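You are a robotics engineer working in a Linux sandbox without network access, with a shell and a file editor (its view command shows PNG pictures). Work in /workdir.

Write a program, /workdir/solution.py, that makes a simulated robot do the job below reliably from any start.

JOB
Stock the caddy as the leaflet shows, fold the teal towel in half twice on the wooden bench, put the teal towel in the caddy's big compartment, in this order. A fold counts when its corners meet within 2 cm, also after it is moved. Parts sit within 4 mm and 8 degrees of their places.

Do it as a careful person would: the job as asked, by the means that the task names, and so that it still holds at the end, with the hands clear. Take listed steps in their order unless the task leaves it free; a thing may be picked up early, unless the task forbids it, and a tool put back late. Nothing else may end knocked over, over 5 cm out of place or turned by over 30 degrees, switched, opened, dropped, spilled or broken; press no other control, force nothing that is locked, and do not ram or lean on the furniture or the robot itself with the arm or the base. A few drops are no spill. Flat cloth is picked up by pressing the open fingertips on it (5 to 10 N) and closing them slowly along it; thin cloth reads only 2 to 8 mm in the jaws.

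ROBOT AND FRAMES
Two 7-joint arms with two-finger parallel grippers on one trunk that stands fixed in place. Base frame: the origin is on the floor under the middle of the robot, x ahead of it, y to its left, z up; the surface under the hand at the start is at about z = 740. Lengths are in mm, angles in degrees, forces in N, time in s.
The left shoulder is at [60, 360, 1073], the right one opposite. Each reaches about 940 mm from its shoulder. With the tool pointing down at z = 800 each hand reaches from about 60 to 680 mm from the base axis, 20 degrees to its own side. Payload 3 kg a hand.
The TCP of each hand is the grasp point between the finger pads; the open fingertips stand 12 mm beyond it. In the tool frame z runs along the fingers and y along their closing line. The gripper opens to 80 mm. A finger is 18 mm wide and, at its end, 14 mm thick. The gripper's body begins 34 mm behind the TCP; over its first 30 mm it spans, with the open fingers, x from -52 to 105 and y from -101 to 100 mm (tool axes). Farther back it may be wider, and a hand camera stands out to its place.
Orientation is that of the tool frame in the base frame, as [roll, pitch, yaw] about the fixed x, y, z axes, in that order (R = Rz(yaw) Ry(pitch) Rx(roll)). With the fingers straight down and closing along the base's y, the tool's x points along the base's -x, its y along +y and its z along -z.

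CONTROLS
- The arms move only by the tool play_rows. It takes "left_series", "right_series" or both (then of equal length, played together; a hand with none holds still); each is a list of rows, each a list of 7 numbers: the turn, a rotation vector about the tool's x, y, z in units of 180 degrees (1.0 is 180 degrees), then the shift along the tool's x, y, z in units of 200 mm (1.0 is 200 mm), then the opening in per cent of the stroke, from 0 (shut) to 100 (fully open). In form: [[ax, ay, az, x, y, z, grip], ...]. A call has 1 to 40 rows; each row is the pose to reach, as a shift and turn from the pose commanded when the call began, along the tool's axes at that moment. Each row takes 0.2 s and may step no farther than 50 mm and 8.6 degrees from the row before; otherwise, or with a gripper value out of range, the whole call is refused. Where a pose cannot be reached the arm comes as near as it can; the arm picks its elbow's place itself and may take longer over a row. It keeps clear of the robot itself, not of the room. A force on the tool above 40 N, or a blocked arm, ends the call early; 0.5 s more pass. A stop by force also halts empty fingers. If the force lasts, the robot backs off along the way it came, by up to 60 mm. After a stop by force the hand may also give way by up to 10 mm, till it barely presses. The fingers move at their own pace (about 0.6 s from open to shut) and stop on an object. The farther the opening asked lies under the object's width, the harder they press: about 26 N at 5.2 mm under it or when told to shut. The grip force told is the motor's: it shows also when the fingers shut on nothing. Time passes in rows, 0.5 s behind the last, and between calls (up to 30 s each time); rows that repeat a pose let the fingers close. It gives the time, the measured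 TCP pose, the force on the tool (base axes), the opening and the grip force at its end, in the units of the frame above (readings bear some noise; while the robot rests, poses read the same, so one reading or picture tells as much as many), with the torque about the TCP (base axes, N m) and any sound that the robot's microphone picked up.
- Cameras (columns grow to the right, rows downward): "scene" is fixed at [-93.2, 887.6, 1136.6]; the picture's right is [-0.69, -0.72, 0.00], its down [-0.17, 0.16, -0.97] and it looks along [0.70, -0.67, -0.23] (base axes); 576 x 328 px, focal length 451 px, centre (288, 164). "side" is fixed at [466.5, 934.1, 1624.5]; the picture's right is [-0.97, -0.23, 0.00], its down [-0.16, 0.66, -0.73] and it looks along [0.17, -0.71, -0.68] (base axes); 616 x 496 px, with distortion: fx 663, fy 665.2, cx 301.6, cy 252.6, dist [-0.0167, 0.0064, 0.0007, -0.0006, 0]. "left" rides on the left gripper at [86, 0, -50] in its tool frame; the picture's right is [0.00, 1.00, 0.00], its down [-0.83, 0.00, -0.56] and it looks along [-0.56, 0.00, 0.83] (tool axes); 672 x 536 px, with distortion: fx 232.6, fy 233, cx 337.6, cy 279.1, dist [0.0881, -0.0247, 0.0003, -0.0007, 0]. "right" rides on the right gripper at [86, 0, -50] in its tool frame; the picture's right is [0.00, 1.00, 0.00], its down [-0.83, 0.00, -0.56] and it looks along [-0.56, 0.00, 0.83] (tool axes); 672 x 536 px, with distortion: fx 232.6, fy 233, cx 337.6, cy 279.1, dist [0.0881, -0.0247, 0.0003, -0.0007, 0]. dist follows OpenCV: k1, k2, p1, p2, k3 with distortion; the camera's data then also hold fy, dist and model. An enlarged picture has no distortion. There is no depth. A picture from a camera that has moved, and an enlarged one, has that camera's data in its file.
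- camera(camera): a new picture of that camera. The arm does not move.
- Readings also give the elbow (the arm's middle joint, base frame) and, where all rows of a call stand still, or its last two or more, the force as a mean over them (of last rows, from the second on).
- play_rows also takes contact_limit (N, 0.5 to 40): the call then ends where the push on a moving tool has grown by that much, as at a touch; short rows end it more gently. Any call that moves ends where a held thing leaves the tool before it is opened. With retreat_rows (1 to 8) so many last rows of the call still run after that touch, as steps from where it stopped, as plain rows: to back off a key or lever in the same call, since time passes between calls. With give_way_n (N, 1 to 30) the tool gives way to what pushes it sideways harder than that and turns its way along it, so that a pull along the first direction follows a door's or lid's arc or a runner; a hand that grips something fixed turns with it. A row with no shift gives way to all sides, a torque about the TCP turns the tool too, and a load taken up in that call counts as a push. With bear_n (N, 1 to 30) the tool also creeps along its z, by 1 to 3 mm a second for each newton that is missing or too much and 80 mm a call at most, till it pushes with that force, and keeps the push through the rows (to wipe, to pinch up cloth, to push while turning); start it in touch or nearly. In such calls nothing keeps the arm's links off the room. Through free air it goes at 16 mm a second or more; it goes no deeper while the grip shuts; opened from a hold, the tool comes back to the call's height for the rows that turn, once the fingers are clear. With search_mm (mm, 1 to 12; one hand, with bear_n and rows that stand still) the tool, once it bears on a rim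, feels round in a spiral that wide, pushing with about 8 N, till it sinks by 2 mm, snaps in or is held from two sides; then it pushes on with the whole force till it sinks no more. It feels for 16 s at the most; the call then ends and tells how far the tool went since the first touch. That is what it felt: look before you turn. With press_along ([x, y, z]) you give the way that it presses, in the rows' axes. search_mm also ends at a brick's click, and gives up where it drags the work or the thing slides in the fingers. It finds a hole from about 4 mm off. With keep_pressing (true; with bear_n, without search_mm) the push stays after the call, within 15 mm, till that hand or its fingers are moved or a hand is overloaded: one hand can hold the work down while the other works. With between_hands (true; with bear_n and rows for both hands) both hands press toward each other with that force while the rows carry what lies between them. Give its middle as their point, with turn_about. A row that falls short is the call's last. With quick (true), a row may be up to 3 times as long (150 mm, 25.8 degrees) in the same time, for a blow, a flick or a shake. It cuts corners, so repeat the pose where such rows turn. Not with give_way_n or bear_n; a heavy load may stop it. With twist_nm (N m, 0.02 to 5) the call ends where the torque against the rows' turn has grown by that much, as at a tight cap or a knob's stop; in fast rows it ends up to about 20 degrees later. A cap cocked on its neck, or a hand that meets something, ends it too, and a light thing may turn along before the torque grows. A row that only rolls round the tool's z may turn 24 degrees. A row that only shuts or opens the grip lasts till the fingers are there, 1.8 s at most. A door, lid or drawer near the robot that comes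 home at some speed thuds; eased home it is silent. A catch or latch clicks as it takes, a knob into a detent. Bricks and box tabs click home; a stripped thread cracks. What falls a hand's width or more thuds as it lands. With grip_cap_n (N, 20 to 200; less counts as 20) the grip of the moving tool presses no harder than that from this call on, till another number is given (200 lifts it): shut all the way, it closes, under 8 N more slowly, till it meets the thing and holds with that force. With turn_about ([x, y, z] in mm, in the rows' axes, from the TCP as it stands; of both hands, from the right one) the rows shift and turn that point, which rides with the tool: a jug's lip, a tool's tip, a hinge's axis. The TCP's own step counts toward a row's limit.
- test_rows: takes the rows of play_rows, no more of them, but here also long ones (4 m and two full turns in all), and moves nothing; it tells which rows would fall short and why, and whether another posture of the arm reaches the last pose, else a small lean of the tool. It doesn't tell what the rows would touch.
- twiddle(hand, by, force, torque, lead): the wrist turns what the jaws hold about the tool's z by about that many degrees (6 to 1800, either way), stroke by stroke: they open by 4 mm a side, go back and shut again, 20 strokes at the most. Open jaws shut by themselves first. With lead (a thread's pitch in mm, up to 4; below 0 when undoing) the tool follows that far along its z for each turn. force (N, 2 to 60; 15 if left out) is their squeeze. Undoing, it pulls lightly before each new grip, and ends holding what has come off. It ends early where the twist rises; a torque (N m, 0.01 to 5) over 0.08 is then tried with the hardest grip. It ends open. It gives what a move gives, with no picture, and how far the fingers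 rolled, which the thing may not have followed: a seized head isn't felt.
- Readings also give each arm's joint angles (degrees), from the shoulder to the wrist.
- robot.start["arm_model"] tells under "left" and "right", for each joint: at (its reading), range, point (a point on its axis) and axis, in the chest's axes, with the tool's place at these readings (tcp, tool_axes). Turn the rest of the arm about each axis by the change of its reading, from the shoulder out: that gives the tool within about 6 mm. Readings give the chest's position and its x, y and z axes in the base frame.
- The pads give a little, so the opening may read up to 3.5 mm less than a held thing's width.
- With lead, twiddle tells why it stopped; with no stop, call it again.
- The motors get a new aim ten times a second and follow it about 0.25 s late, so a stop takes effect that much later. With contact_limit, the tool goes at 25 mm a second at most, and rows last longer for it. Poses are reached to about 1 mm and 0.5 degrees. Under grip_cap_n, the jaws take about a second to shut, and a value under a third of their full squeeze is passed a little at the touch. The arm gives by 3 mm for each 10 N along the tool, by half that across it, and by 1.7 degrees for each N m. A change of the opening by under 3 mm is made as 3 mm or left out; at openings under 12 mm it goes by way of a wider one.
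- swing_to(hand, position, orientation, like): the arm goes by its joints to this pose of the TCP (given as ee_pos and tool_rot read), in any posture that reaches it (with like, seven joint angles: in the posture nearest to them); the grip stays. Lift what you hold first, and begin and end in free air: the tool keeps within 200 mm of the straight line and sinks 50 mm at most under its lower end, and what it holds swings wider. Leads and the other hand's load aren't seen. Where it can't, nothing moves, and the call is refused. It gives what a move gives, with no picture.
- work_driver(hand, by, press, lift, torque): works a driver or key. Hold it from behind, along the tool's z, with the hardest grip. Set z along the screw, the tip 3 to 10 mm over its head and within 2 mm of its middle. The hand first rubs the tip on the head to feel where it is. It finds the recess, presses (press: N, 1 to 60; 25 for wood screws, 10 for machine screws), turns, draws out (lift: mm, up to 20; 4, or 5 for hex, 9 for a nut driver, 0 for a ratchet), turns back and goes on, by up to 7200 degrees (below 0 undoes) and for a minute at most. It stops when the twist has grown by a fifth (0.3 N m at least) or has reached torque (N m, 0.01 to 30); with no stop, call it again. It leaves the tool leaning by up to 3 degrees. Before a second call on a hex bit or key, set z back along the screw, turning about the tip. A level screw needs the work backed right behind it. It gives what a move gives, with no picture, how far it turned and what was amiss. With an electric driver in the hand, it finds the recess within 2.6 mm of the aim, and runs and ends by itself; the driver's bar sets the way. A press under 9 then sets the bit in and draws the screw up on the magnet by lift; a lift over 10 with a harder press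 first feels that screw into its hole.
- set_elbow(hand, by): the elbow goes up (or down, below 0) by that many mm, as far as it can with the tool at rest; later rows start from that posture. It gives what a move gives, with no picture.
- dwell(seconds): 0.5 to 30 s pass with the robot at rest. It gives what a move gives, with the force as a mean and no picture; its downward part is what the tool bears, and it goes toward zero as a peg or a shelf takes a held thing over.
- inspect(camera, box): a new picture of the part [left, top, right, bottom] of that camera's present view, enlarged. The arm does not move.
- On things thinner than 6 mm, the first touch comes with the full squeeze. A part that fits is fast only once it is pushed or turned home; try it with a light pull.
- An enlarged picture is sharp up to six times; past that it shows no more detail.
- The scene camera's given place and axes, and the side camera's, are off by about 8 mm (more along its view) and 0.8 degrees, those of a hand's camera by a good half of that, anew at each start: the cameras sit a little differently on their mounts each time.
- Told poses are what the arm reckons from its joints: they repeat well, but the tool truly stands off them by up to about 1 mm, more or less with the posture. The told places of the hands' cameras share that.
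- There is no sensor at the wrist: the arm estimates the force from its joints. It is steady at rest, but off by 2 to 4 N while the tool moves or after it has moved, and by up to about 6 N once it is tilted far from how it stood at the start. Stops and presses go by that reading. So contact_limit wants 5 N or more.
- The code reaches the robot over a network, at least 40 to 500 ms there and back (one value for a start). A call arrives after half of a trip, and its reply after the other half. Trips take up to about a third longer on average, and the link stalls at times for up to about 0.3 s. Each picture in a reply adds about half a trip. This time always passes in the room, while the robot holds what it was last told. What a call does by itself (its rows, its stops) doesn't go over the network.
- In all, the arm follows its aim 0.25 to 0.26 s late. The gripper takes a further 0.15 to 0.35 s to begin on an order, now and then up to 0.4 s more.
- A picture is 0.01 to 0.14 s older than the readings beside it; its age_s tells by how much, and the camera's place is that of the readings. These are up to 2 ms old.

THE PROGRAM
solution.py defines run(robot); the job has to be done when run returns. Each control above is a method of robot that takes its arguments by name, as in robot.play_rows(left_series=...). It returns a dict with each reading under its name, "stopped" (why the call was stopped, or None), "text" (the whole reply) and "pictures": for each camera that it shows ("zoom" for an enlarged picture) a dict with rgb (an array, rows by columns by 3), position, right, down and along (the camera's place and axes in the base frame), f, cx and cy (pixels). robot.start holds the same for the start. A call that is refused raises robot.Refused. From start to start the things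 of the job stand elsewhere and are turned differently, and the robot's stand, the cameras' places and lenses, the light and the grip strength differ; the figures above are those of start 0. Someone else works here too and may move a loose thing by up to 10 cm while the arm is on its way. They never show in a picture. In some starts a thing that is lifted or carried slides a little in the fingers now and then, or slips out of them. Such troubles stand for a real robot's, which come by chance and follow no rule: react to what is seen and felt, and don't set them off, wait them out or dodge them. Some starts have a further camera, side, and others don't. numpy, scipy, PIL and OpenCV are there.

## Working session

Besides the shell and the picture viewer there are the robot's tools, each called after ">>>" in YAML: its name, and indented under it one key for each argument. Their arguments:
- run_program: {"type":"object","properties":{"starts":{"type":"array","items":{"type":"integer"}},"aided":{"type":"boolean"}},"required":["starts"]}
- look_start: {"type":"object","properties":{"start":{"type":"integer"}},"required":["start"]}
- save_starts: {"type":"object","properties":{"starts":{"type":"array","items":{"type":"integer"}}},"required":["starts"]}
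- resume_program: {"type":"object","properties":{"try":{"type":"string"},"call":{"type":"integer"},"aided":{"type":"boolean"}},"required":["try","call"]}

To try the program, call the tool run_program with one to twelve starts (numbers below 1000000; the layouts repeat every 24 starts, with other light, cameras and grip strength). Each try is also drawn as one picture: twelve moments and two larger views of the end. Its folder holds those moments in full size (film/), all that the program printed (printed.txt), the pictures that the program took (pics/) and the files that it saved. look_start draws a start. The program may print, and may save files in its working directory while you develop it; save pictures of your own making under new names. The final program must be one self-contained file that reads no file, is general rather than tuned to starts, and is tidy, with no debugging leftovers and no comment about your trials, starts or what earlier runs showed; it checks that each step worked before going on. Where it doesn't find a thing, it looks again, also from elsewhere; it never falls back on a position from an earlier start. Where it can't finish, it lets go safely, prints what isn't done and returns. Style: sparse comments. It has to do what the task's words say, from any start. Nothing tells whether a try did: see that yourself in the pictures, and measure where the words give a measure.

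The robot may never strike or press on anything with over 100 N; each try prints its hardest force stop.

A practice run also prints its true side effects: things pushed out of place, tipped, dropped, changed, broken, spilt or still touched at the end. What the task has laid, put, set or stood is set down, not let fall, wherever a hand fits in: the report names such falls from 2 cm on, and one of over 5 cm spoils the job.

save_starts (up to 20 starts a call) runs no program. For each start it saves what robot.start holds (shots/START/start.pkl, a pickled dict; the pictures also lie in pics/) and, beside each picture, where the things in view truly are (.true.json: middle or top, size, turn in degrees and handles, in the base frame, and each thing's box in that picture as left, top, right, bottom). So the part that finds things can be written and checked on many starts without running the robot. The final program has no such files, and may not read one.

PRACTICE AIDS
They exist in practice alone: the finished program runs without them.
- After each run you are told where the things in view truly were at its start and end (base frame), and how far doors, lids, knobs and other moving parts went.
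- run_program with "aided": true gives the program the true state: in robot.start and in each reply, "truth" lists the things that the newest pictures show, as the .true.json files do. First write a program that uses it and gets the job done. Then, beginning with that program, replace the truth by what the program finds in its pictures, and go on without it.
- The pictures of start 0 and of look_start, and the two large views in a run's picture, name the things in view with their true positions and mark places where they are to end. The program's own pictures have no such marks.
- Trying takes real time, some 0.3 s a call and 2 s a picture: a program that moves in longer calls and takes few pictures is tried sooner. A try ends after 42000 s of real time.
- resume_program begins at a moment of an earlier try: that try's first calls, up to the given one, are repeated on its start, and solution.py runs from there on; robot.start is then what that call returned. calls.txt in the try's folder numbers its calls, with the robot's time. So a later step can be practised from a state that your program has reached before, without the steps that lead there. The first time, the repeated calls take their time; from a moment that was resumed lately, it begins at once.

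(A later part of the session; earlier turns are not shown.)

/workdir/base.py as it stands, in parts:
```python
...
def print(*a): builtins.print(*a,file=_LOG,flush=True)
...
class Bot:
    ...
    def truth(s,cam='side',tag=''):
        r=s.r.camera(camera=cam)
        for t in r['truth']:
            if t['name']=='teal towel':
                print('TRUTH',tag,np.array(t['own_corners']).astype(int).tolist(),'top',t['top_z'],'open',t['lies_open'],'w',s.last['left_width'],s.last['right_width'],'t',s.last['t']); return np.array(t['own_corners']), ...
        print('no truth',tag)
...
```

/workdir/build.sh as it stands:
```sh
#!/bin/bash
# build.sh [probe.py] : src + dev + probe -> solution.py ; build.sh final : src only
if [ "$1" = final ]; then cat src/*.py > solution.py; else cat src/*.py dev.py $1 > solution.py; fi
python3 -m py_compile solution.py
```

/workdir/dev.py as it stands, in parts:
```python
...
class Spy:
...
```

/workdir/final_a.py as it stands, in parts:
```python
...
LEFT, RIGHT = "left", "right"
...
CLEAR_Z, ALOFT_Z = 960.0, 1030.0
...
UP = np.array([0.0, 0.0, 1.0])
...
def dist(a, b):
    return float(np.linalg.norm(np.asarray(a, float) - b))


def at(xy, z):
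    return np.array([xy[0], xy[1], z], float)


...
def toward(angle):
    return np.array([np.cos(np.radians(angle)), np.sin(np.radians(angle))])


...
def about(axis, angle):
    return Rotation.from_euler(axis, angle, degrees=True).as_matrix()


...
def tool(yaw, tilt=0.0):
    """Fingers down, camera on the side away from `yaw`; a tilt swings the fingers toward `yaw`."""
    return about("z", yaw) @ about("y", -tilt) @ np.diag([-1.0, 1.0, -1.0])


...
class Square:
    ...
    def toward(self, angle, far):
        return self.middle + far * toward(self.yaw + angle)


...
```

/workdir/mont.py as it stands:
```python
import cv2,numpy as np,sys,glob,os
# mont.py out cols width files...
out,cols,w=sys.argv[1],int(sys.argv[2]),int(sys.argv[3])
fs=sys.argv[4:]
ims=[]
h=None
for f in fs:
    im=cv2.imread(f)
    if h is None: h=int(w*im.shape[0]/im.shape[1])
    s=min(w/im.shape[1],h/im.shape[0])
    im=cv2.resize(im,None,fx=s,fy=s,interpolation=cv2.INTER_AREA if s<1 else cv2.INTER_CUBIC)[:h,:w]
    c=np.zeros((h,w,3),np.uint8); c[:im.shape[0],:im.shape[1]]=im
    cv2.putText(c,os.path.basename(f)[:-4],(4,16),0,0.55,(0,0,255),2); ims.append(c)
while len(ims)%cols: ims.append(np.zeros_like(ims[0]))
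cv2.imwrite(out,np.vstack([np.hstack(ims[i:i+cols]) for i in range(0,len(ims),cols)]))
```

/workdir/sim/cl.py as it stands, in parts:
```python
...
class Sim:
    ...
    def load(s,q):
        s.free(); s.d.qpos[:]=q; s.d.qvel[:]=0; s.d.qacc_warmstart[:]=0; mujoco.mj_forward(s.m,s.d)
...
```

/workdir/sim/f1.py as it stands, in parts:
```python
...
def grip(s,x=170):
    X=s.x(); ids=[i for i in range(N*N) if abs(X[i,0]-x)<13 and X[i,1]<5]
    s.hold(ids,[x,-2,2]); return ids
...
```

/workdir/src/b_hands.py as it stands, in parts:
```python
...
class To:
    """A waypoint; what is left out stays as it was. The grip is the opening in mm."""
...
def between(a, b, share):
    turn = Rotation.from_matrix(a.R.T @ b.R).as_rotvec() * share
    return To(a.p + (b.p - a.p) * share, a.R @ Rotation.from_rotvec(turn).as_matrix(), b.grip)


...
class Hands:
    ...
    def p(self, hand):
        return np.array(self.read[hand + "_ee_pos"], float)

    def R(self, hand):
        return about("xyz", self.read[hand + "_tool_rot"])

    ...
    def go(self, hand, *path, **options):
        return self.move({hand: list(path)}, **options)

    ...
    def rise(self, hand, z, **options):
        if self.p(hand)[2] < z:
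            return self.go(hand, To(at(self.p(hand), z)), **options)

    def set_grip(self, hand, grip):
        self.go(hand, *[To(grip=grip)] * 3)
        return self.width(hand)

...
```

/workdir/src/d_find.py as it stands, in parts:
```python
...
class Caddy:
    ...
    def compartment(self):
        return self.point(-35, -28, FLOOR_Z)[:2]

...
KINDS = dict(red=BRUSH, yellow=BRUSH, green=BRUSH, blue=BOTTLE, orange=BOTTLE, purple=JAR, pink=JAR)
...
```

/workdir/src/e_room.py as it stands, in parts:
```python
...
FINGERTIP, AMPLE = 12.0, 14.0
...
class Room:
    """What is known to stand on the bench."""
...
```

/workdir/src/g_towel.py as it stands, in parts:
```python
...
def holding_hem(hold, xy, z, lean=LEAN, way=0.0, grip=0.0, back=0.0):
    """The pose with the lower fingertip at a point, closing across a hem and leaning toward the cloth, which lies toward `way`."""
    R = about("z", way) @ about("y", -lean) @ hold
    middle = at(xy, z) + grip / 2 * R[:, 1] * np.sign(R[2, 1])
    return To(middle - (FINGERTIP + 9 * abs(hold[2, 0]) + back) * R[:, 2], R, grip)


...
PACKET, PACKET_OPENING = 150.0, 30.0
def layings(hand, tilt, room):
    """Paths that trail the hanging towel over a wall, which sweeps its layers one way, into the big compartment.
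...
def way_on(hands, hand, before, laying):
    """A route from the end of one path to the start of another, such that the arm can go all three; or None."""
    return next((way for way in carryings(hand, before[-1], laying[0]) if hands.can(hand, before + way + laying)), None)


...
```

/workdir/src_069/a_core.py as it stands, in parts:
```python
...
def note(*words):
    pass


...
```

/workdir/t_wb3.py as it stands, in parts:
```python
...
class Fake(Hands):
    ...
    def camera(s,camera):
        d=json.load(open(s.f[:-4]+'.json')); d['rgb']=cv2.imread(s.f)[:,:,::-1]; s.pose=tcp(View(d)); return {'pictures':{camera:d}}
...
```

View /tmp/a.png

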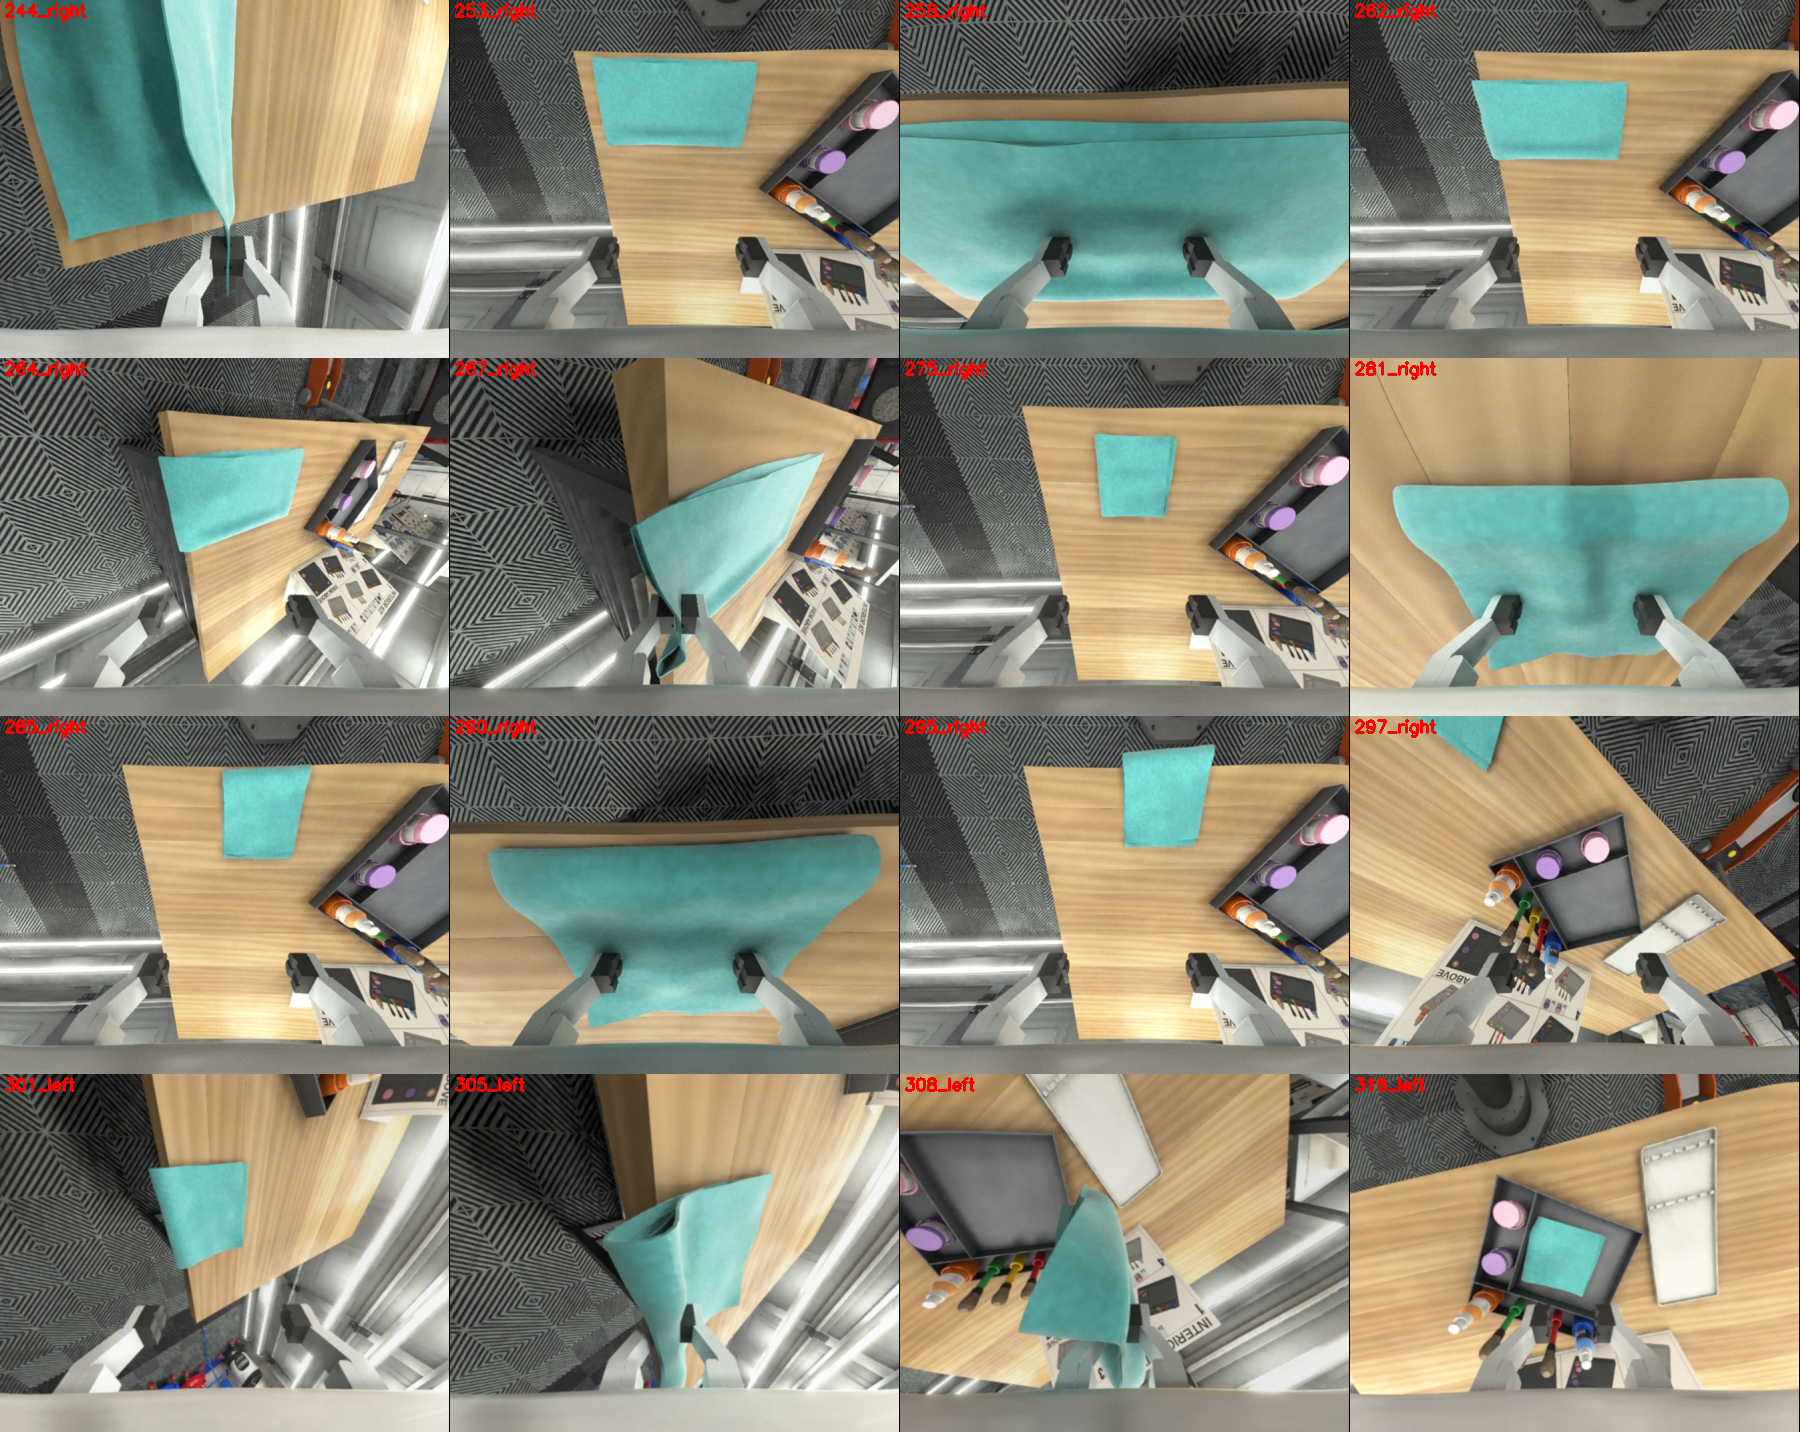

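```bash
cd /workdir && cat > t_stow.py <<'E'
import sys,re,numpy as np,glob
for run in sorted(sum([glob.glob(f'runs/{n}_*') for n in sys.argv[1:]],[])):
    L=[l for l in open(run+'/log.txt').read().splitlines() if ' test ' not in l]
    st=[i for i,l in enumerate(L) if ' stow ' in l]
    if not st: continue
    i=st[-1]
    T=lambda l:np.array(eval(l.split()[4]),float)
    before=[T(l) for l in L[:i] if 'TRUTH' in l][-1]
    after=[T(l) for l in L[i:] if 'TRUTH' in l]
    g=lambda C:max(np.linalg.norm(a-b) for a in C for b in C)
    w=L[i].split()
    print(run[5:],w[3],'tilt',w[4],'sc',w[5],'z',eval(w[6])[2],'way',w[7],w[8],w[9],'| %.0f ->'%g(before),' '.join('%.0f'%g(a) for a in after))
E
python3 t_stow.py 060 066 067 068
```

```text
060_start101 right tilt -18 sc 5.1 z 782 way 168.0 0.7 0.1 | 28 -> 28 63 60 60
060_start107 right tilt -18 sc 8.1 z 797 way -180.0 0.3 0.1 | 4 -> 4 29 11 13
060_start109 left tilt 0 sc 11.8 z 779 way 0.0 0.3 0.3 | 16 -> 16 18 15 15
060_start111 right tilt 0 sc 10.2 z 780 way 180.0 0.7 0.1 | 14 -> 14 19 13 13
060_start114 right tilt 0 sc 10.1 z 780 way -180.0 0.5 0.1 | 7 -> 7 22 13 13
060_start115 left tilt 0 sc 10.8 z 780 way -180.0 0.5 0.1 | 7 -> 7 31 11 11
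060_start116 left tilt 0 sc 10.8 z 780 way -180.0 0.3 0.1 | 110 -> 110 27 13 13
060_start118 left tilt 0 sc 11.8 z 779 way 0.0 0.3 0.3 | 10 -> 10 20 10 10
060_start119 right tilt -18 sc 7.6 z 797 way 180.0 0.3 0.1 | 9 -> 9 29 11 10
060_start96 left tilt 0 sc 11.7 z 779 way 0.0 0.3 0.3 | 13 -> 13 34 28 24
060_start99 right tilt -18 sc 8.1 z 797 way -180.0 0.3 0.1 | 12 -> 12 22 14 11
066_start121 left tilt 15 sc 8.2 z 797 way -180.0 0.3 0.1 | 26 -> 26 22 32 30 30
066_start122 left tilt 0 sc 11.8 z 779 way 0.0 0.3 0.3 | 6 -> 6 7 21 8 8
066_start124 right tilt -18 sc 8.1 z 797 way -180.0 0.3 0.1 | 12 -> 12 10 17 11 11
066_start126 left tilt 0 sc 11.8 z 779 way 0.0 0.3 0.3 | 9 -> 9 9 22 11 11
066_start127 left tilt 0 sc 11.8 z 779 way 0.0 0.7 0.3 | 11 -> 11 11 43 9 9
066_start128 right tilt -18 sc 10.9 z 781 way 0.0 0.3 0.3 | 8 -> 8 7 22 8 8
066_start130 right tilt -18 sc 10.9 z 781 way 0.0 0.5 0.3 | 9 -> 9 8 31 9 9
066_start132 left tilt 0 sc 10.8 z 780 way -180.0 0.5 0.1 | 8 -> 8 7 26 7 7
066_start134 right tilt -18 sc 10.9 z 781 way 0.0 0.3 0.3 | 10 -> 10 10 39 13 13
066_start137 right tilt 0 sc 10.8 z 780 way 180.0 0.7 0.1 | 16 -> 16 13 25 10 10
067_start144 left tilt 0 sc 11.7 z 779 way 0.0 0.3 0.3 | 10 -> 10 10 28 21 20
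067_start147 right tilt -18 sc 8.1 z 797 way -180.0 0.3 0.1 | 9 -> 9 8 16 9 10
067_start149 right tilt -18 sc 6.9 z 782 way 168.0 0.7 0.1 | 9 -> 9 10 36 12 13
067_start155 right tilt -18 sc 8.1 z 797 way -180.0 0.3 0.1 | 7 -> 7 7 17 9 10
067_start157 left tilt 0 sc 11.8 z 779 way 0.0 0.3 0.3 | 11 -> 11 10 32 13 13
067_start159 right tilt 0 sc 10.0 z 780 way -180.0 0.7 0.1 | 8 -> 8 8 32 9 10
067_start160 right tilt -18 sc 10.9 z 781 way 0.0 0.7 0.3 | 7 -> 7 8 42 8 7
067_start162 right tilt 0 sc 10.6 z 780 way -180.0 0.5 0.1 | 6 -> 6 7 15 9 10
067_start163 left tilt 0 sc 10.8 z 780 way -180.0 0.5 0.1 | 11 -> 11 11 42 12 11
067_start164 left tilt 0 sc 10.8 z 780 way -180.0 0.3 0.1 | 13 -> 13 10 19 10 10
067_start166 left tilt 0 sc 11.8 z 779 way 0.0 0.3 0.3 | 8 -> 8 9 32 12 12
067_start167 right tilt -18 sc 7.2 z 797 way 180.0 0.3 0.1 | 8 -> 8 9 27 14 13
068_start145 left tilt 15 sc 8.2 z 797 way 180.0 0.3 0.1 | 8 -> 8 8 24 10 10
068_start146 left tilt 0 sc 11.8 z 779 way 0.0 0.3 0.3 | 8 -> 8 7 20 11 10
068_start148 right tilt -18 sc 8.1 z 797 way -180.0 0.3 0.1 | 9 -> 9 10 17 12 12
068_start150 left tilt 0 sc 11.8 z 779 way 0.0 0.3 0.3 | 10 -> 10 9 19 9 10
068_start151 left tilt 0 sc 9.8 z 779 way 12.0 0.7 0.3 | 6 -> 6 6 32 9 8
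068_start152 right tilt -18 sc 10.9 z 781 way 0.0 0.3 0.3 | 7 -> 7 7 13 11 10
068_start153 left tilt 0 sc 11.6 z 779 way -0.0 0.3 0.3 | 6 -> 6 7 28 9 9
068_start154 right tilt 0 sc 11.6 z 779 way 0.0 0.7 0.3 | 8 -> 8 9 42 8 7
068_start156 left tilt 0 sc 10.8 z 780 way -180.0 0.5 0.1 | 8 -> 8 8 27 10 10
068_start158 right tilt -18 sc 10.9 z 781 way 0.0 0.3 0.3 | 12 -> 12 10 22 11 10
068_start161 right tilt 0 sc 10.8 z 780 way -180.0 0.7 0.1 | 5 -> 5 5 29 7 7
068_start165 left tilt 15 sc 8.2 z 797 way 180.0 0.5 0.1 | 9 -> 9 9 26 11 11
```

```bash
cd /workdir && cat > q30.py <<'E'
VARIANT = "base"
def run(robot):
    global DEV_TOWEL
    DEV_TOWEL = False
    robot = Spy(robot); hands = Hands(robot); hands.grip[LEFT] = 0.0
    room = Room(np.array([520., -420.]), Caddy((747, 155), -123.3)); room.stocked = list(KINDS)
    hand, way, hold = LEFT, 0, tool(-90, 0)
    spot = (hands.p(hand) + FINGERTIP * hands.R(hand)[:, 2])[:2]
    A = about("z", room.caddy.yaw)
    def see(tag):
        robot.camera(camera=hand)
        C = np.array(robot.truth["teal towel"]["own_corners"])
        note(tag, (hands.p(hand) - at(room.caddy.xy, 0)) @ A, "|", (C - at(room.caddy.xy, 0)) @ A, max(dist(a, b) for a in C for b in C))
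    laying = layings(hand, 0, room)[0][1]
    lifting = [holding_hem(hold, spot + far * toward(way), z, lean, way) for far, z, lean in ((25, 790, 32), (60, 860, 20), (65, 910, 15))]
    see("held")
    carrying = way_on(hands, hand, lifting, laying)
    hands.go(hand, *lifting, step=20); see("lifted")
    hands.go(hand, *carrying[:-1], step=25, turn=5); see("carried")
    hands.go(hand, *laying[:-4], step=20, turn=5); see("down")
    last = laying[-5]
    for k, w in enumerate(laying[-4:-1]):
        for share in (0.25, 0.5, 0.75, 1):
            hands.go(hand, between(last, w, share), step=10); see("lay %d %.2f" % (k, share))
        last = w
    hands.set_grip(hand, PACKET_OPENING); see("open")
    hands.go(hand, To(laying[-1].p), To(laying[-1].p + 40 * UP), step=8)
    hands.rise(hand, ALOFT_Z); see("end")
E
./build.sh q30.py && sed -n '262,266p' runs/070_start1028/calls.txt
```

```text
262 472.3 s play_rows
263 476.6 s play_rows
264 476.7 s camera
265 479.6 s play_rows
266 486.8 s play_rows
```

>>> resume_program:
  try: "070_start1028"
  call: 263
  aided: true

```text
start 1028: the program ran to its end; ended at 514 s after 37 calls; force stops 0; side effects: none; picture: runs/071_start1028/film.png
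truly, at the start (base frame, mm): grey caddy middle [748.0, 154.0, 762.0], turned -124.0 degrees; green brush middle [652.0, 475.0, 758.0], turned -90.0 degrees; red brush middle [652.0, 435.0, 758.0], turned -90.0 degrees; yellow brush middle [652.0, 395.0, 758.0], turned -90.0 degrees; orange bottle middle [855.0, 454.0, 805.0], turned -99.0 degrees; blue bottle middle [858.0, 401.0, 805.0], turned -90.0 degrees; purple jar middle [784.0, 399.0, 768.0], turned -90.0 degrees; pink jar middle [784.0, 471.0, 768.0], turned -90.0 degrees; teal towel middle [675.0, -214.0, 759.0], its own corners [[693.0, -212.0, 741.0], [728.0, -285.0, 741.0], [655.0, -281.0, 775.0], [610.0, -79.0, 741.0]], 32% lying open; wooden bench top [930.0, 200.0, 740.0], turned -90.0 degrees; caddy's big compartment top [744.0, 199.0, 744.0], turned -124.0 degrees; white drying tray middle [730.0, 435.0, 749.0], turned -90.0 degrees
truly, at the end (base frame, mm): grey caddy middle [747.0, 155.0, 762.0], turned -123.0 degrees; green brush middle [811.0, 58.0, 821.0], turned -130.0 degrees; red brush middle [861.0, 133.0, 821.0], turned -145.0 degrees; yellow brush middle [837.0, 96.0, 821.0], turned -117.0 degrees; orange bottle middle [777.0, 6.0, 805.0], turned -79.0 degrees; blue bottle middle [895.0, 187.0, 805.0], turned 165.0 degrees; purple jar middle [704.0, 55.0, 768.0], turned -100.0 degrees; pink jar middle [623.0, 108.0, 768.0], turned -150.0 degrees; teal towel middle [729.0, 182.0, 749.0], its own corners [[729.0, 254.0, 745.0], [699.0, 273.0, 748.0], [705.0, 280.0, 747.0], [705.0, 277.0, 745.0]], 27% lying open; wooden bench top [930.0, 200.0, 740.0], turned -90.0 degrees; caddy's big compartment top [743.0, 200.0, 744.0], turned -123.0 degrees; caddy leaflet middle [1063.0,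 181.0, 873.0], turned -90.0 degrees; white drying tray middle [730.0, 434.0, 749.0], turned -90.0 degrees
```

```bash
cd /workdir && cp final_a.py solution.py; grep -v " test " runs/071_start1028/log.txt | head -30; python3 mont.py /tmp/a.png 4 450 $(ls runs/071_start1028/pics/*_left.png | tail -18 | sed -n '2,17p')
```

```text
  1 476.6 held [401,-14,755] | [[276,47,741],[279,37,746],[275,49,745],[277,46,743]] 12.4
  4 481.5 lifted [362,45,919] | [[345,-8,790],[311,11,800],[311,11,788],[317,8,790]] 39.7
  6 488.9 carried [-182,-29,1084] | [[-149,-70,955],[-176,-88,965],[-174,-90,954],[-168,-87,955]] 33.5
  8 491.7 down [-181,-28,890] | [[-149,-69,761],[-179,-89,771],[-179,-90,759],[-173,-86,760]] 36.4
 10 492.9 lay 0 0.25 [-169,-29,889] | [[-148,-71,759],[-169,-91,771],[-170,-93,759],[-164,-89,760]] 30.9
 12 494.1 lay 0 0.50 [-153,-28,887] | [[-147,-60,758],[-155,-92,769],[-157,-93,758],[-151,-90,758]] 35.0
 14 495.3 lay 0 0.75 [-141,-27,886] | [[-151,-58,759],[-153,-92,768],[-155,-92,756],[-149,-90,757]] 34.8
 16 496.5 lay 0 1.00 [-128,-28,883] | [[-153,-59,760],[-152,-94,769],[-157,-95,757],[-152,-91,757]] 36.6
 18 497.9 lay 1 0.25 [-109,-28,873] | [[-154,-65,761],[-154,-100,770],[-158,-99,758],[-155,-98,758]] 36.4
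 20 499.3 lay 1 0.50 [-90,-28,860] | [[-154,-69,772],[-149,-104,776],[-160,-103,772],[-157,-101,771]] 36.0
 22 500.7 lay 1 0.75 [-71,-29,850] | [[-100,-68,745],[-100,-105,749],[-108,-103,745],[-106,-102,745]] 37.1
 24 502.1 lay 1 1.00 [-53,-28,838] | [[-97,-70,745],[-95,-105,748],[-104,-103,746],[-101,-102,745]] 36.0
 26 503.5 lay 2 0.25 [-37,-28,824] | [[-93,-71,745],[-91,-107,747],[-101,-106,746],[-98,-104,745]] 35.9
 28 504.9 lay 2 0.50 [-20,-27,809] | [[-88,-71,745],[-86,-107,748],[-96,-106,746],[-93,-104,745]] 36.0
 30 506.4 lay 2 0.75 [-3,-28,795] | [[-83,-71,745],[-82,-107,748],[-90,-105,747],[-88,-103,745]] 35.6
 32 507.8 lay 2 1.00 [12,-29,780] | [[-73,-69,745],[-73,-105,748],[-81,-104,747],[-79,-102,745]] 36.2
 34 509.6 open [12,-29,780] | [[-73,-69,745],[-74,-106,748],[-83,-103,747],[-80,-102,745]] 36.7
 37 513.7 end [30,-27,1030] | [[-73,-69,745],[-72,-105,748],[-81,-104,747],[-79,-102,745]] 35.6
```

View /tmp/a.png

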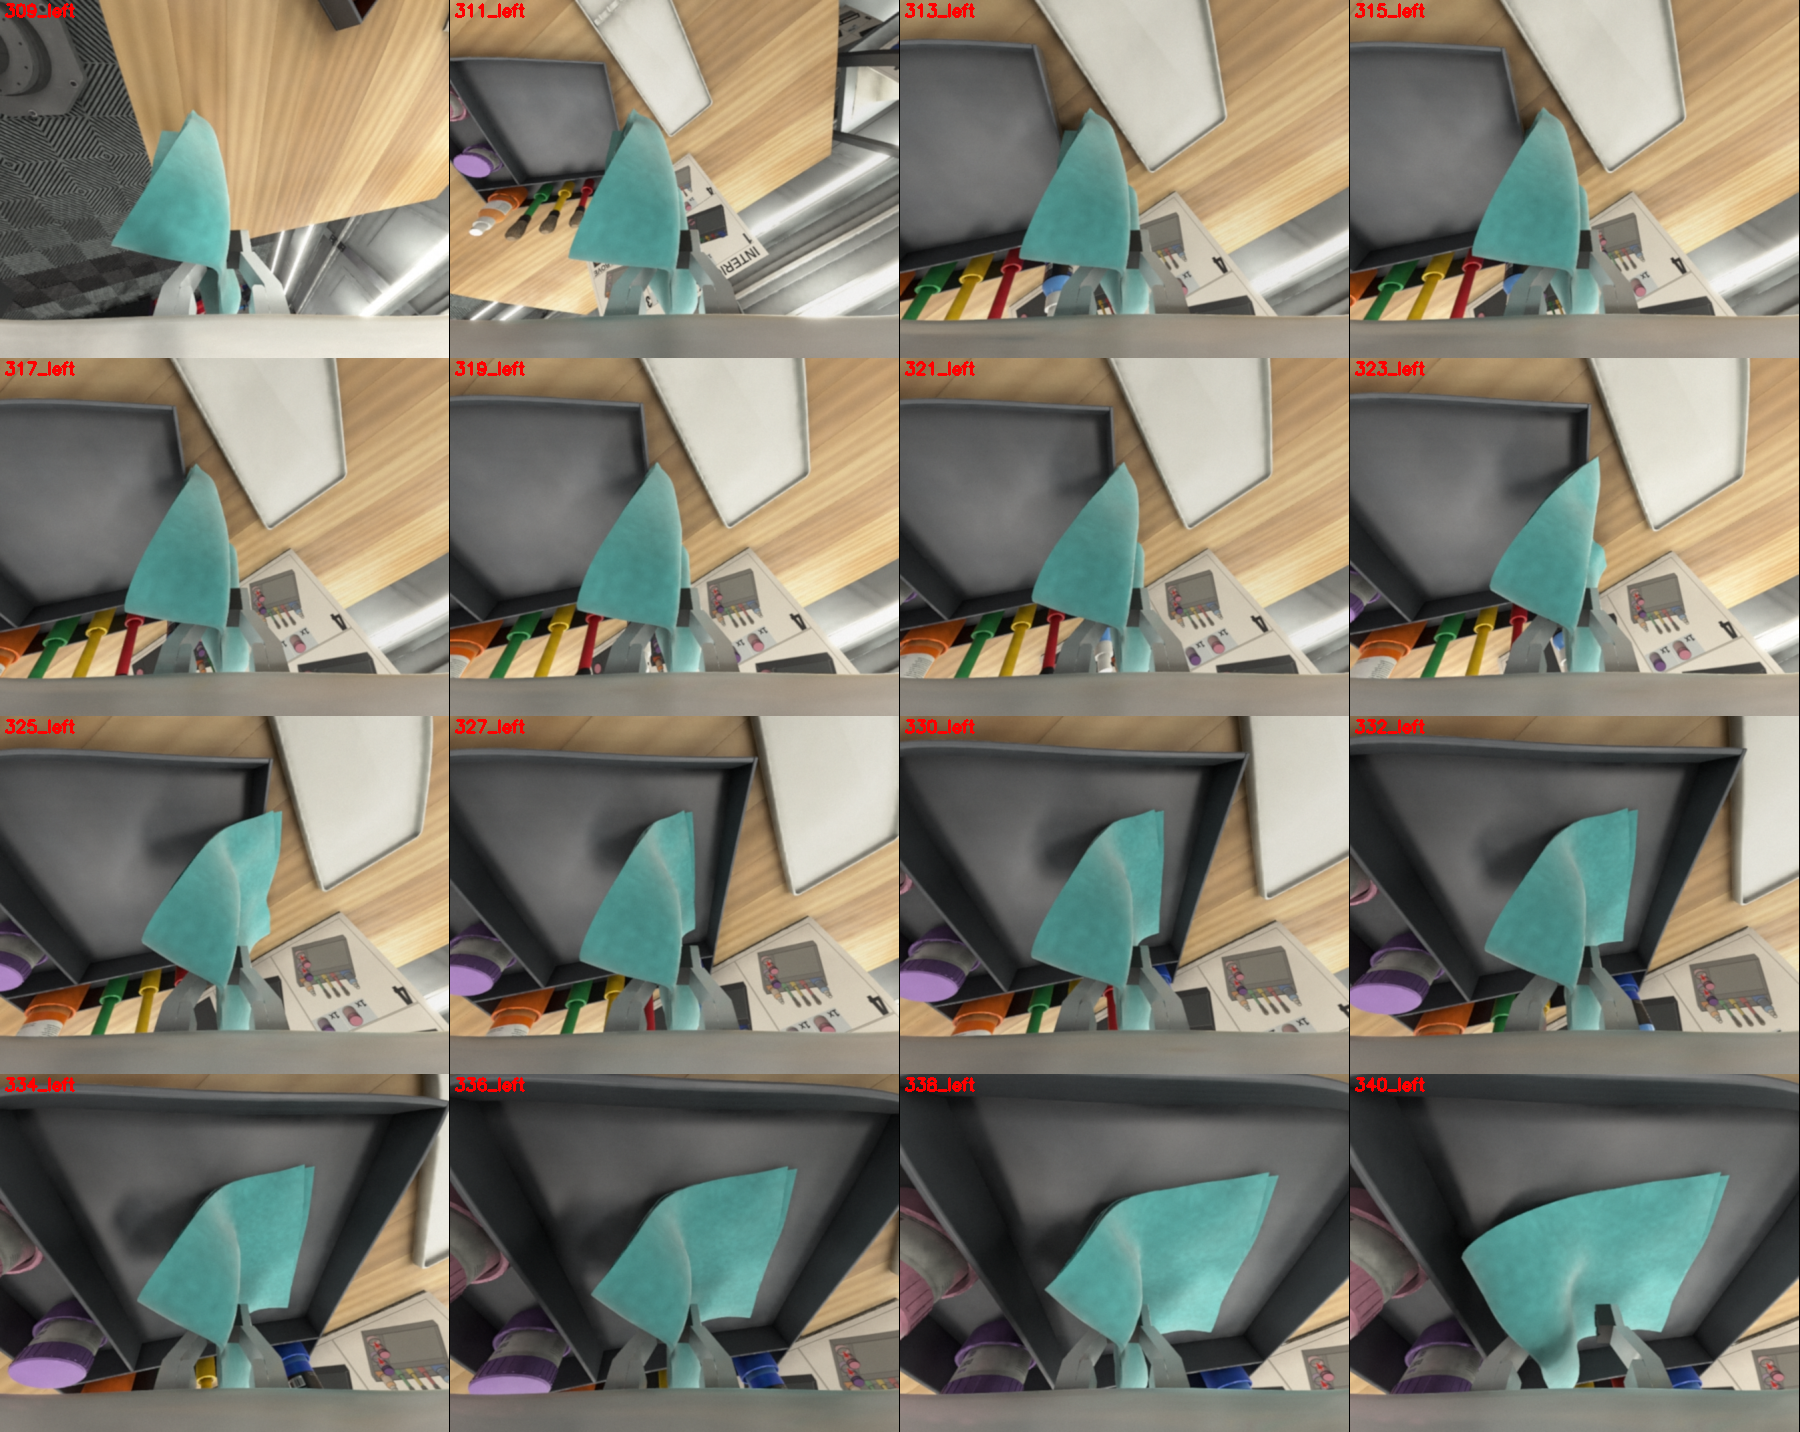

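```bash
cd /workdir; cat > t_curl.py <<'E'
import sys,re,numpy as np,glob,json,os
for run in sorted(sum([glob.glob(f'runs/{n}_*') for n in sys.argv[1:]],[])):
    L=[l for l in open(run+'/log.txt').read().splitlines() if ' test ' not in l]
    st=[i for i,l in enumerate(L) if ' stow ' in l]
    if not st: continue
    i=st[-1]; w=L[i].split(); hand=w[3]
    j=[k for k,l in enumerate(L) if 'over caddy' in l]
    if not j: continue
    j=j[-1]; T=lambda l:np.array(eval(l.split()[4]),float)
    C=T(L[j-1]); end=[T(l) for l in L if 'TRUTH' in l][-1]; before=[T(l) for l in L[:i] if 'TRUTH' in l][-1]
    js=sorted(glob.glob(run+f'/pics/*_{hand}.json'))
    n=sum(1 for l in open(run+'/calls.txt').read().splitlines()[int(L[j].split()[0]):] if 'camera' in l)
    allp=sorted(f for f in glob.glob(run+'/pics/*.json') if 'true' not in f)
    cam=json.load(open(allp[-1-n]))
    y=np.array(cam['right']); y=y*np.sign(-y[2]); fwd=y*(1,1,0); fwd/=np.linalg.norm(fwd)
    x=-0.83*np.array(cam['down'])-0.56*np.array(cam['along']); side=np.cross(fwd,(0,0,1)); side*=np.sign(side@x)
    low=before[:,2].argmin(); rest=np.delete(C,low,0)
    d=C[low]-rest.mean(0); top=C[before[:,2].argmax()]-rest.mean(0)
    g=lambda C:max(np.linalg.norm(a-b) for a in C for b in C)
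    print(run[5:],hand,w[4],'lean',w[8],'low fwd %.0f out %.0f z %.0f'%(d@fwd,d@side,d[2]),'| top %.0f %.0f'%(top@fwd,top@side),'| %.0f -> %.0f'%(g(before),g(end)))
E
python3 t_curl.py 060 066 067 068
```

```text
060_start101 right -18 lean 0.7 low fwd -14 out -25 z -7 | top 15 19 | 28 -> 60
060_start107 right -18 lean 0.3 low fwd 10 out -8 z -5 | top -8 10 | 4 -> 13
060_start109 left 0 lean 0.3 low fwd 7 out 9 z -2 | top -1 1 | 16 -> 15
060_start111 right 0 lean 0.7 low fwd 11 out -7 z -5 | top -1 -1 | 14 -> 13
060_start114 right 0 lean 0.5 low fwd 8 out -9 z -1 | top 4 9 | 7 -> 13
060_start115 left 0 lean 0.5 low fwd 23 out -12 z -4 | top -4 -0 | 7 -> 11
060_start116 left 0 lean 0.3 low fwd 20 out 1 z 1 | top -6 6 | 110 -> 13
060_start118 left 0 lean 0.3 low fwd 11 out 5 z -4 | top -5 -1 | 10 -> 10
060_start119 right -18 lean 0.3 low fwd 17 out -9 z -1 | top -4 8 | 9 -> 10
060_start96 left 0 lean 0.3 low fwd 25 out 10 z -2 | top -3 -9 | 13 -> 24
060_start99 right -18 lean 0.3 low fwd 16 out -2 z -4 | top -3 3 | 12 -> 11
066_start121 left 15 lean 0.3 low fwd 21 out -2 z -5 | top -6 -1 | 26 -> 30
066_start122 left 0 lean 0.3 low fwd 16 out -1 z -0 | top -3 4 | 6 -> 8
066_start124 right -18 lean 0.3 low fwd 11 out 5 z -1 | top -3 1 | 12 -> 11
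066_start126 left 0 lean 0.3 low fwd 16 out 1 z -2 | top -4 1 | 9 -> 11
066_start127 left 0 lean 0.7 low fwd 24 out -8 z -8 | top -14 5 | 11 -> 9
066_start128 right -18 lean 0.3 low fwd 16 out -1 z -3 | top -2 7 | 8 -> 8
066_start130 right -18 lean 0.5 low fwd 21 out -13 z -3 | top -3 5 | 9 -> 9
066_start132 left 0 lean 0.5 low fwd 17 out -8 z -8 | top -6 -1 | 8 -> 7
066_start134 right -18 lean 0.3 low fwd 28 out -3 z -2 | top -2 2 | 10 -> 13
066_start137 right 0 lean 0.7 low fwd 13 out 2 z -5 | top -8 0 | 16 -> 10
067_start144 left 0 lean 0.3 low fwd 20 out 4 z -1 | top -6 1 | 10 -> 20
067_start147 right -18 lean 0.3 low fwd 11 out 3 z -2 | top -2 4 | 9 -> 10
067_start149 right -18 lean 0.7 low fwd 21 out -10 z -9 | top -6 5 | 9 -> 13
067_start155 right -18 lean 0.3 low fwd 8 out -2 z -1 | top -4 5 | 7 -> 10
067_start157 left 0 lean 0.3 low fwd 24 out 2 z -1 | top -8 1 | 11 -> 13
067_start159 right 0 lean 0.7 low fwd 27 out -11 z -8 | top 0 1 | 8 -> 10
067_start160 right -18 lean 0.7 low fwd 15 out -19 z -10 | top -2 13 | 7 -> 7
067_start162 right 0 lean 0.5 low fwd 9 out -3 z -4 | top -0 3 | 6 -> 10
067_start163 left 0 lean 0.5 low fwd 30 out -21 z -10 | top -5 1 | 11 -> 11
067_start164 left 0 lean 0.3 low fwd 13 out 0 z -3 | top -4 -3 | 13 -> 10
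067_start166 left 0 lean 0.3 low fwd 24 out 1 z -4 | top -6 -1 | 8 -> 12
067_start167 right -18 lean 0.3 low fwd 14 out -9 z 0 | top -6 7 | 8 -> 13
068_start145 left 15 lean 0.3 low fwd 13 out -6 z 0 | top -5 7 | 8 -> 10
068_start146 left 0 lean 0.3 low fwd 14 out -1 z 1 | top -3 3 | 8 -> 10
068_start148 right -18 lean 0.3 low fwd 8 out 2 z -0 | top -4 3 | 9 -> 12
068_start150 left 0 lean 0.3 low fwd 12 out 3 z -2 | top -5 1 | 10 -> 10
068_start151 left 0 lean 0.7 low fwd 9 out -19 z -10 | top -2 5 | 6 -> 8
068_start152 right -18 lean 0.3 low fwd 8 out 2 z 0 | top -0 5 | 7 -> 10
068_start153 left 0 lean 0.3 low fwd 21 out -5 z -3 | top -3 5 | 6 -> 9
068_start154 right 0 lean 0.7 low fwd 32 out -19 z -8 | top -3 -0 | 8 -> 7
068_start156 left 0 lean 0.5 low fwd 16 out -9 z -4 | top -6 1 | 8 -> 10
068_start158 right -18 lean 0.3 low fwd 14 out -9 z -2 | top -1 5 | 12 -> 10
068_start161 right 0 lean 0.7 low fwd 10 out -11 z -12 | top -3 7 | 5 -> 7
068_start165 left 15 lean 0.5 low fwd 18 out -7 z -4 | top -1 6 | 9 -> 11
```

```bash
cd /workdir && cat > q30.py <<'E'
def run(robot):
    global DEV_TOWEL
    DEV_TOWEL = False
    robot = Spy(robot); hands = Hands(robot); hands.grip[LEFT] = 0.0
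    room = Room(np.array([520., -420.]), Caddy((747, 155), -123.3)); room.stocked = list(KINDS)
    hand, way, hold = LEFT, 0, tool(-90, 0)
    spot = (hands.p(hand) + FINGERTIP * hands.R(hand)[:, 2])[:2]
    A = about("z", room.caddy.yaw)
    def see(tag):
        robot.camera(camera=hand)
        C = np.array(robot.truth["teal towel"]["own_corners"])
        note(tag, (hands.p(hand) - at(room.caddy.xy, 0)) @ A, "|", (C - at(room.caddy.xy, 0)) @ A, max(dist(a, b) for a in C for b in C))
    laying = layings(hand, 0, room)[0][1]
    lifting = [holding_hem(hold, spot + far * toward(way), z, lean, way) for far, z, lean in ((25, 790, 32), (60, 860, 20), (65, 910, 15))]
    carrying = way_on(hands, hand, lifting, laying)
    hands.go(hand, *lifting, step=20)
    hands.go(hand, *carrying[:-1], step=25, turn=5)
    w0 = room.caddy.yaw + 180; mid = room.caddy.compartment()
    def pose(far, z, lean, yaw=0, aside=0, tilt=0):
        return holding_hem(tool(-90, tilt), mid + far * toward(w0) + aside * toward(w0 + 90), z, lean, w0 + yaw)
    def go(*ps, step=10):
        hands.go(hand, *ps, step=step, turn=5); see("at")
    variant(pose, go)
    hands.set_grip(hand, PACKET_OPENING)
    hands.go(hand, To(laying[-1].p), To(laying[-1].p + 40 * UP), step=8)
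    hands.rise(hand, ALOFT_Z); see("end")
E
cat > v.py <<'E'
def variant(pose, go):
    go(pose(150, 930, 15), step=25)
    for lean in (0, -15, 0, 15): go(pose(150, 930, lean))
    for tilt in (15, -15, 0): go(pose(150, 930, 15, tilt=tilt))
    go(pose(150, 879, 15, 25)); go(pose(120, 875, 14, 25)); go(pose(95, 872, 13, 25)); go(pose(55, 850, 11, 12)); go(pose(20, 826, 10)); go(pose(-46, 768, 8))
E
./build.sh "q30.py v.py"
```

```text
(no output)
```

>>> resume_program:
  try: "070_start1028"
  call: 263
  aided: true

```text
start 1028: the program ran to its end; ended at 519 s after 35 calls; force stops 0; side effects: none; picture: runs/072_start1028/film.png
truly, at the start (base frame, mm): grey caddy middle [748.0, 154.0, 762.0], turned -124.0 degrees; green brush middle [652.0, 475.0, 758.0], turned -90.0 degrees; red brush middle [652.0, 435.0, 758.0], turned -90.0 degrees; yellow brush middle [652.0, 395.0, 758.0], turned -90.0 degrees; orange bottle middle [855.0, 454.0, 805.0], turned -99.0 degrees; blue bottle middle [858.0, 401.0, 805.0], turned -90.0 degrees; purple jar middle [784.0, 399.0, 768.0], turned -90.0 degrees; pink jar middle [784.0, 471.0, 768.0], turned -90.0 degrees; teal towel middle [675.0, -214.0, 759.0], its own corners [[693.0, -212.0, 741.0], [728.0, -285.0, 741.0], [655.0, -281.0, 775.0], [610.0, -79.0, 741.0]], 32% lying open; wooden bench top [930.0, 200.0, 740.0], turned -90.0 degrees; caddy's big compartment top [744.0, 199.0, 744.0], turned -124.0 degrees; white drying tray middle [730.0, 435.0, 749.0], turned -90.0 degrees
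truly, at the end (base frame, mm): grey caddy middle [747.0, 155.0, 762.0], turned -123.0 degrees; green brush middle [811.0, 58.0, 821.0], turned -130.0 degrees; red brush middle [861.0, 133.0, 821.0], turned -145.0 degrees; yellow brush middle [837.0, 96.0, 821.0], turned -117.0 degrees; orange bottle middle [777.0, 6.0, 805.0], turned -79.0 degrees; blue bottle middle [895.0, 187.0, 805.0], turned 165.0 degrees; purple jar middle [704.0, 55.0, 768.0], turned -100.0 degrees; pink jar middle [623.0, 108.0, 768.0], turned -150.0 degrees; teal towel middle [728.0, 182.0, 748.0], its own corners [[699.0, 270.0, 745.0], [701.0, 275.0, 750.0], [707.0, 281.0, 748.0], [708.0, 278.0, 745.0]], 27% lying open; wooden bench top [930.0, 200.0, 740.0], turned -90.0 degrees; caddy's big compartment top [743.0, 200.0, 744.0], turned -123.0 degrees; caddy leaflet middle [1063.0, 181.0, 873.0], turned -90.0 degrees; white drying tray middle [730.0, 434.0, 749.0], turned -90.0 degrees
```

```bash
cd /workdir && cp final_a.py solution.py; grep -v " test " $(ls -d runs/* | tail -1)/log.txt | head -30
```

```text
  5 490.4 at [-182,-28,941] | [[-149,-70,813],[-179,-89,823],[-180,-91,811],[-174,-86,812]] 37.1
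  7 491.8 at [-185,-29,943] | [[-136,-72,821],[-169,-93,826],[-167,-96,814],[-161,-92,816]] 39.7
  9 493.4 at [-188,-27,941] | [[-146,-103,828],[-199,-89,823],[-201,-90,812],[-191,-91,814]] 58.1
 11 495.1 at [-186,-28,942] | [[-148,-86,821],[-183,-94,826],[-180,-100,815],[-172,-96,816]] 35.5
 13 496.7 at [-181,-28,942] | [[-153,-73,813],[-184,-89,824],[-185,-92,812],[-179,-88,812]] 37.0
 15 498.1 at [-181,-32,944] | [[-162,-65,807],[-189,-70,815],[-190,-68,803],[-181,-66,804]] 28.1
 17 500.2 at [-181,-25,943] | [[-139,-69,823],[-164,-93,837],[-163,-98,825],[-160,-90,823]] 37.7
 19 501.9 at [-182,-27,942] | [[-149,-69,814],[-179,-85,823],[-178,-87,811],[-173,-83,812]] 34.3
 21 503.9 at [-181,-26,891] | [[-130,-58,776],[-153,-82,773],[-154,-83,761],[-150,-77,762]] 38.0
 23 505.3 at [-153,-27,887] | [[-128,-93,774],[-146,-103,776],[-152,-105,765],[-151,-102,766]] 28.7
 25 506.7 at [-128,-27,884] | [[-128,-102,774],[-142,-109,780],[-151,-111,772],[-149,-107,772]] 24.6
 27 508.5 at [-87,-28,862] | [[-98,-106,752],[-100,-109,757],[-110,-109,750],[-108,-105,748]] 13.0
 29 510.3 at [-53,-28,838] | [[-85,-106,745],[-92,-108,748],[-100,-108,746],[-99,-104,745]] 15.7
 31 512.9 at [12,-29,780] | [[-70,-103,745],[-75,-104,751],[-83,-102,748],[-81,-100,745]] 13.2
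 35 518.6 end [30,-27,1030] | [[-70,-103,745],[-75,-104,750],[-83,-103,748],[-81,-100,745]] 13.9
```

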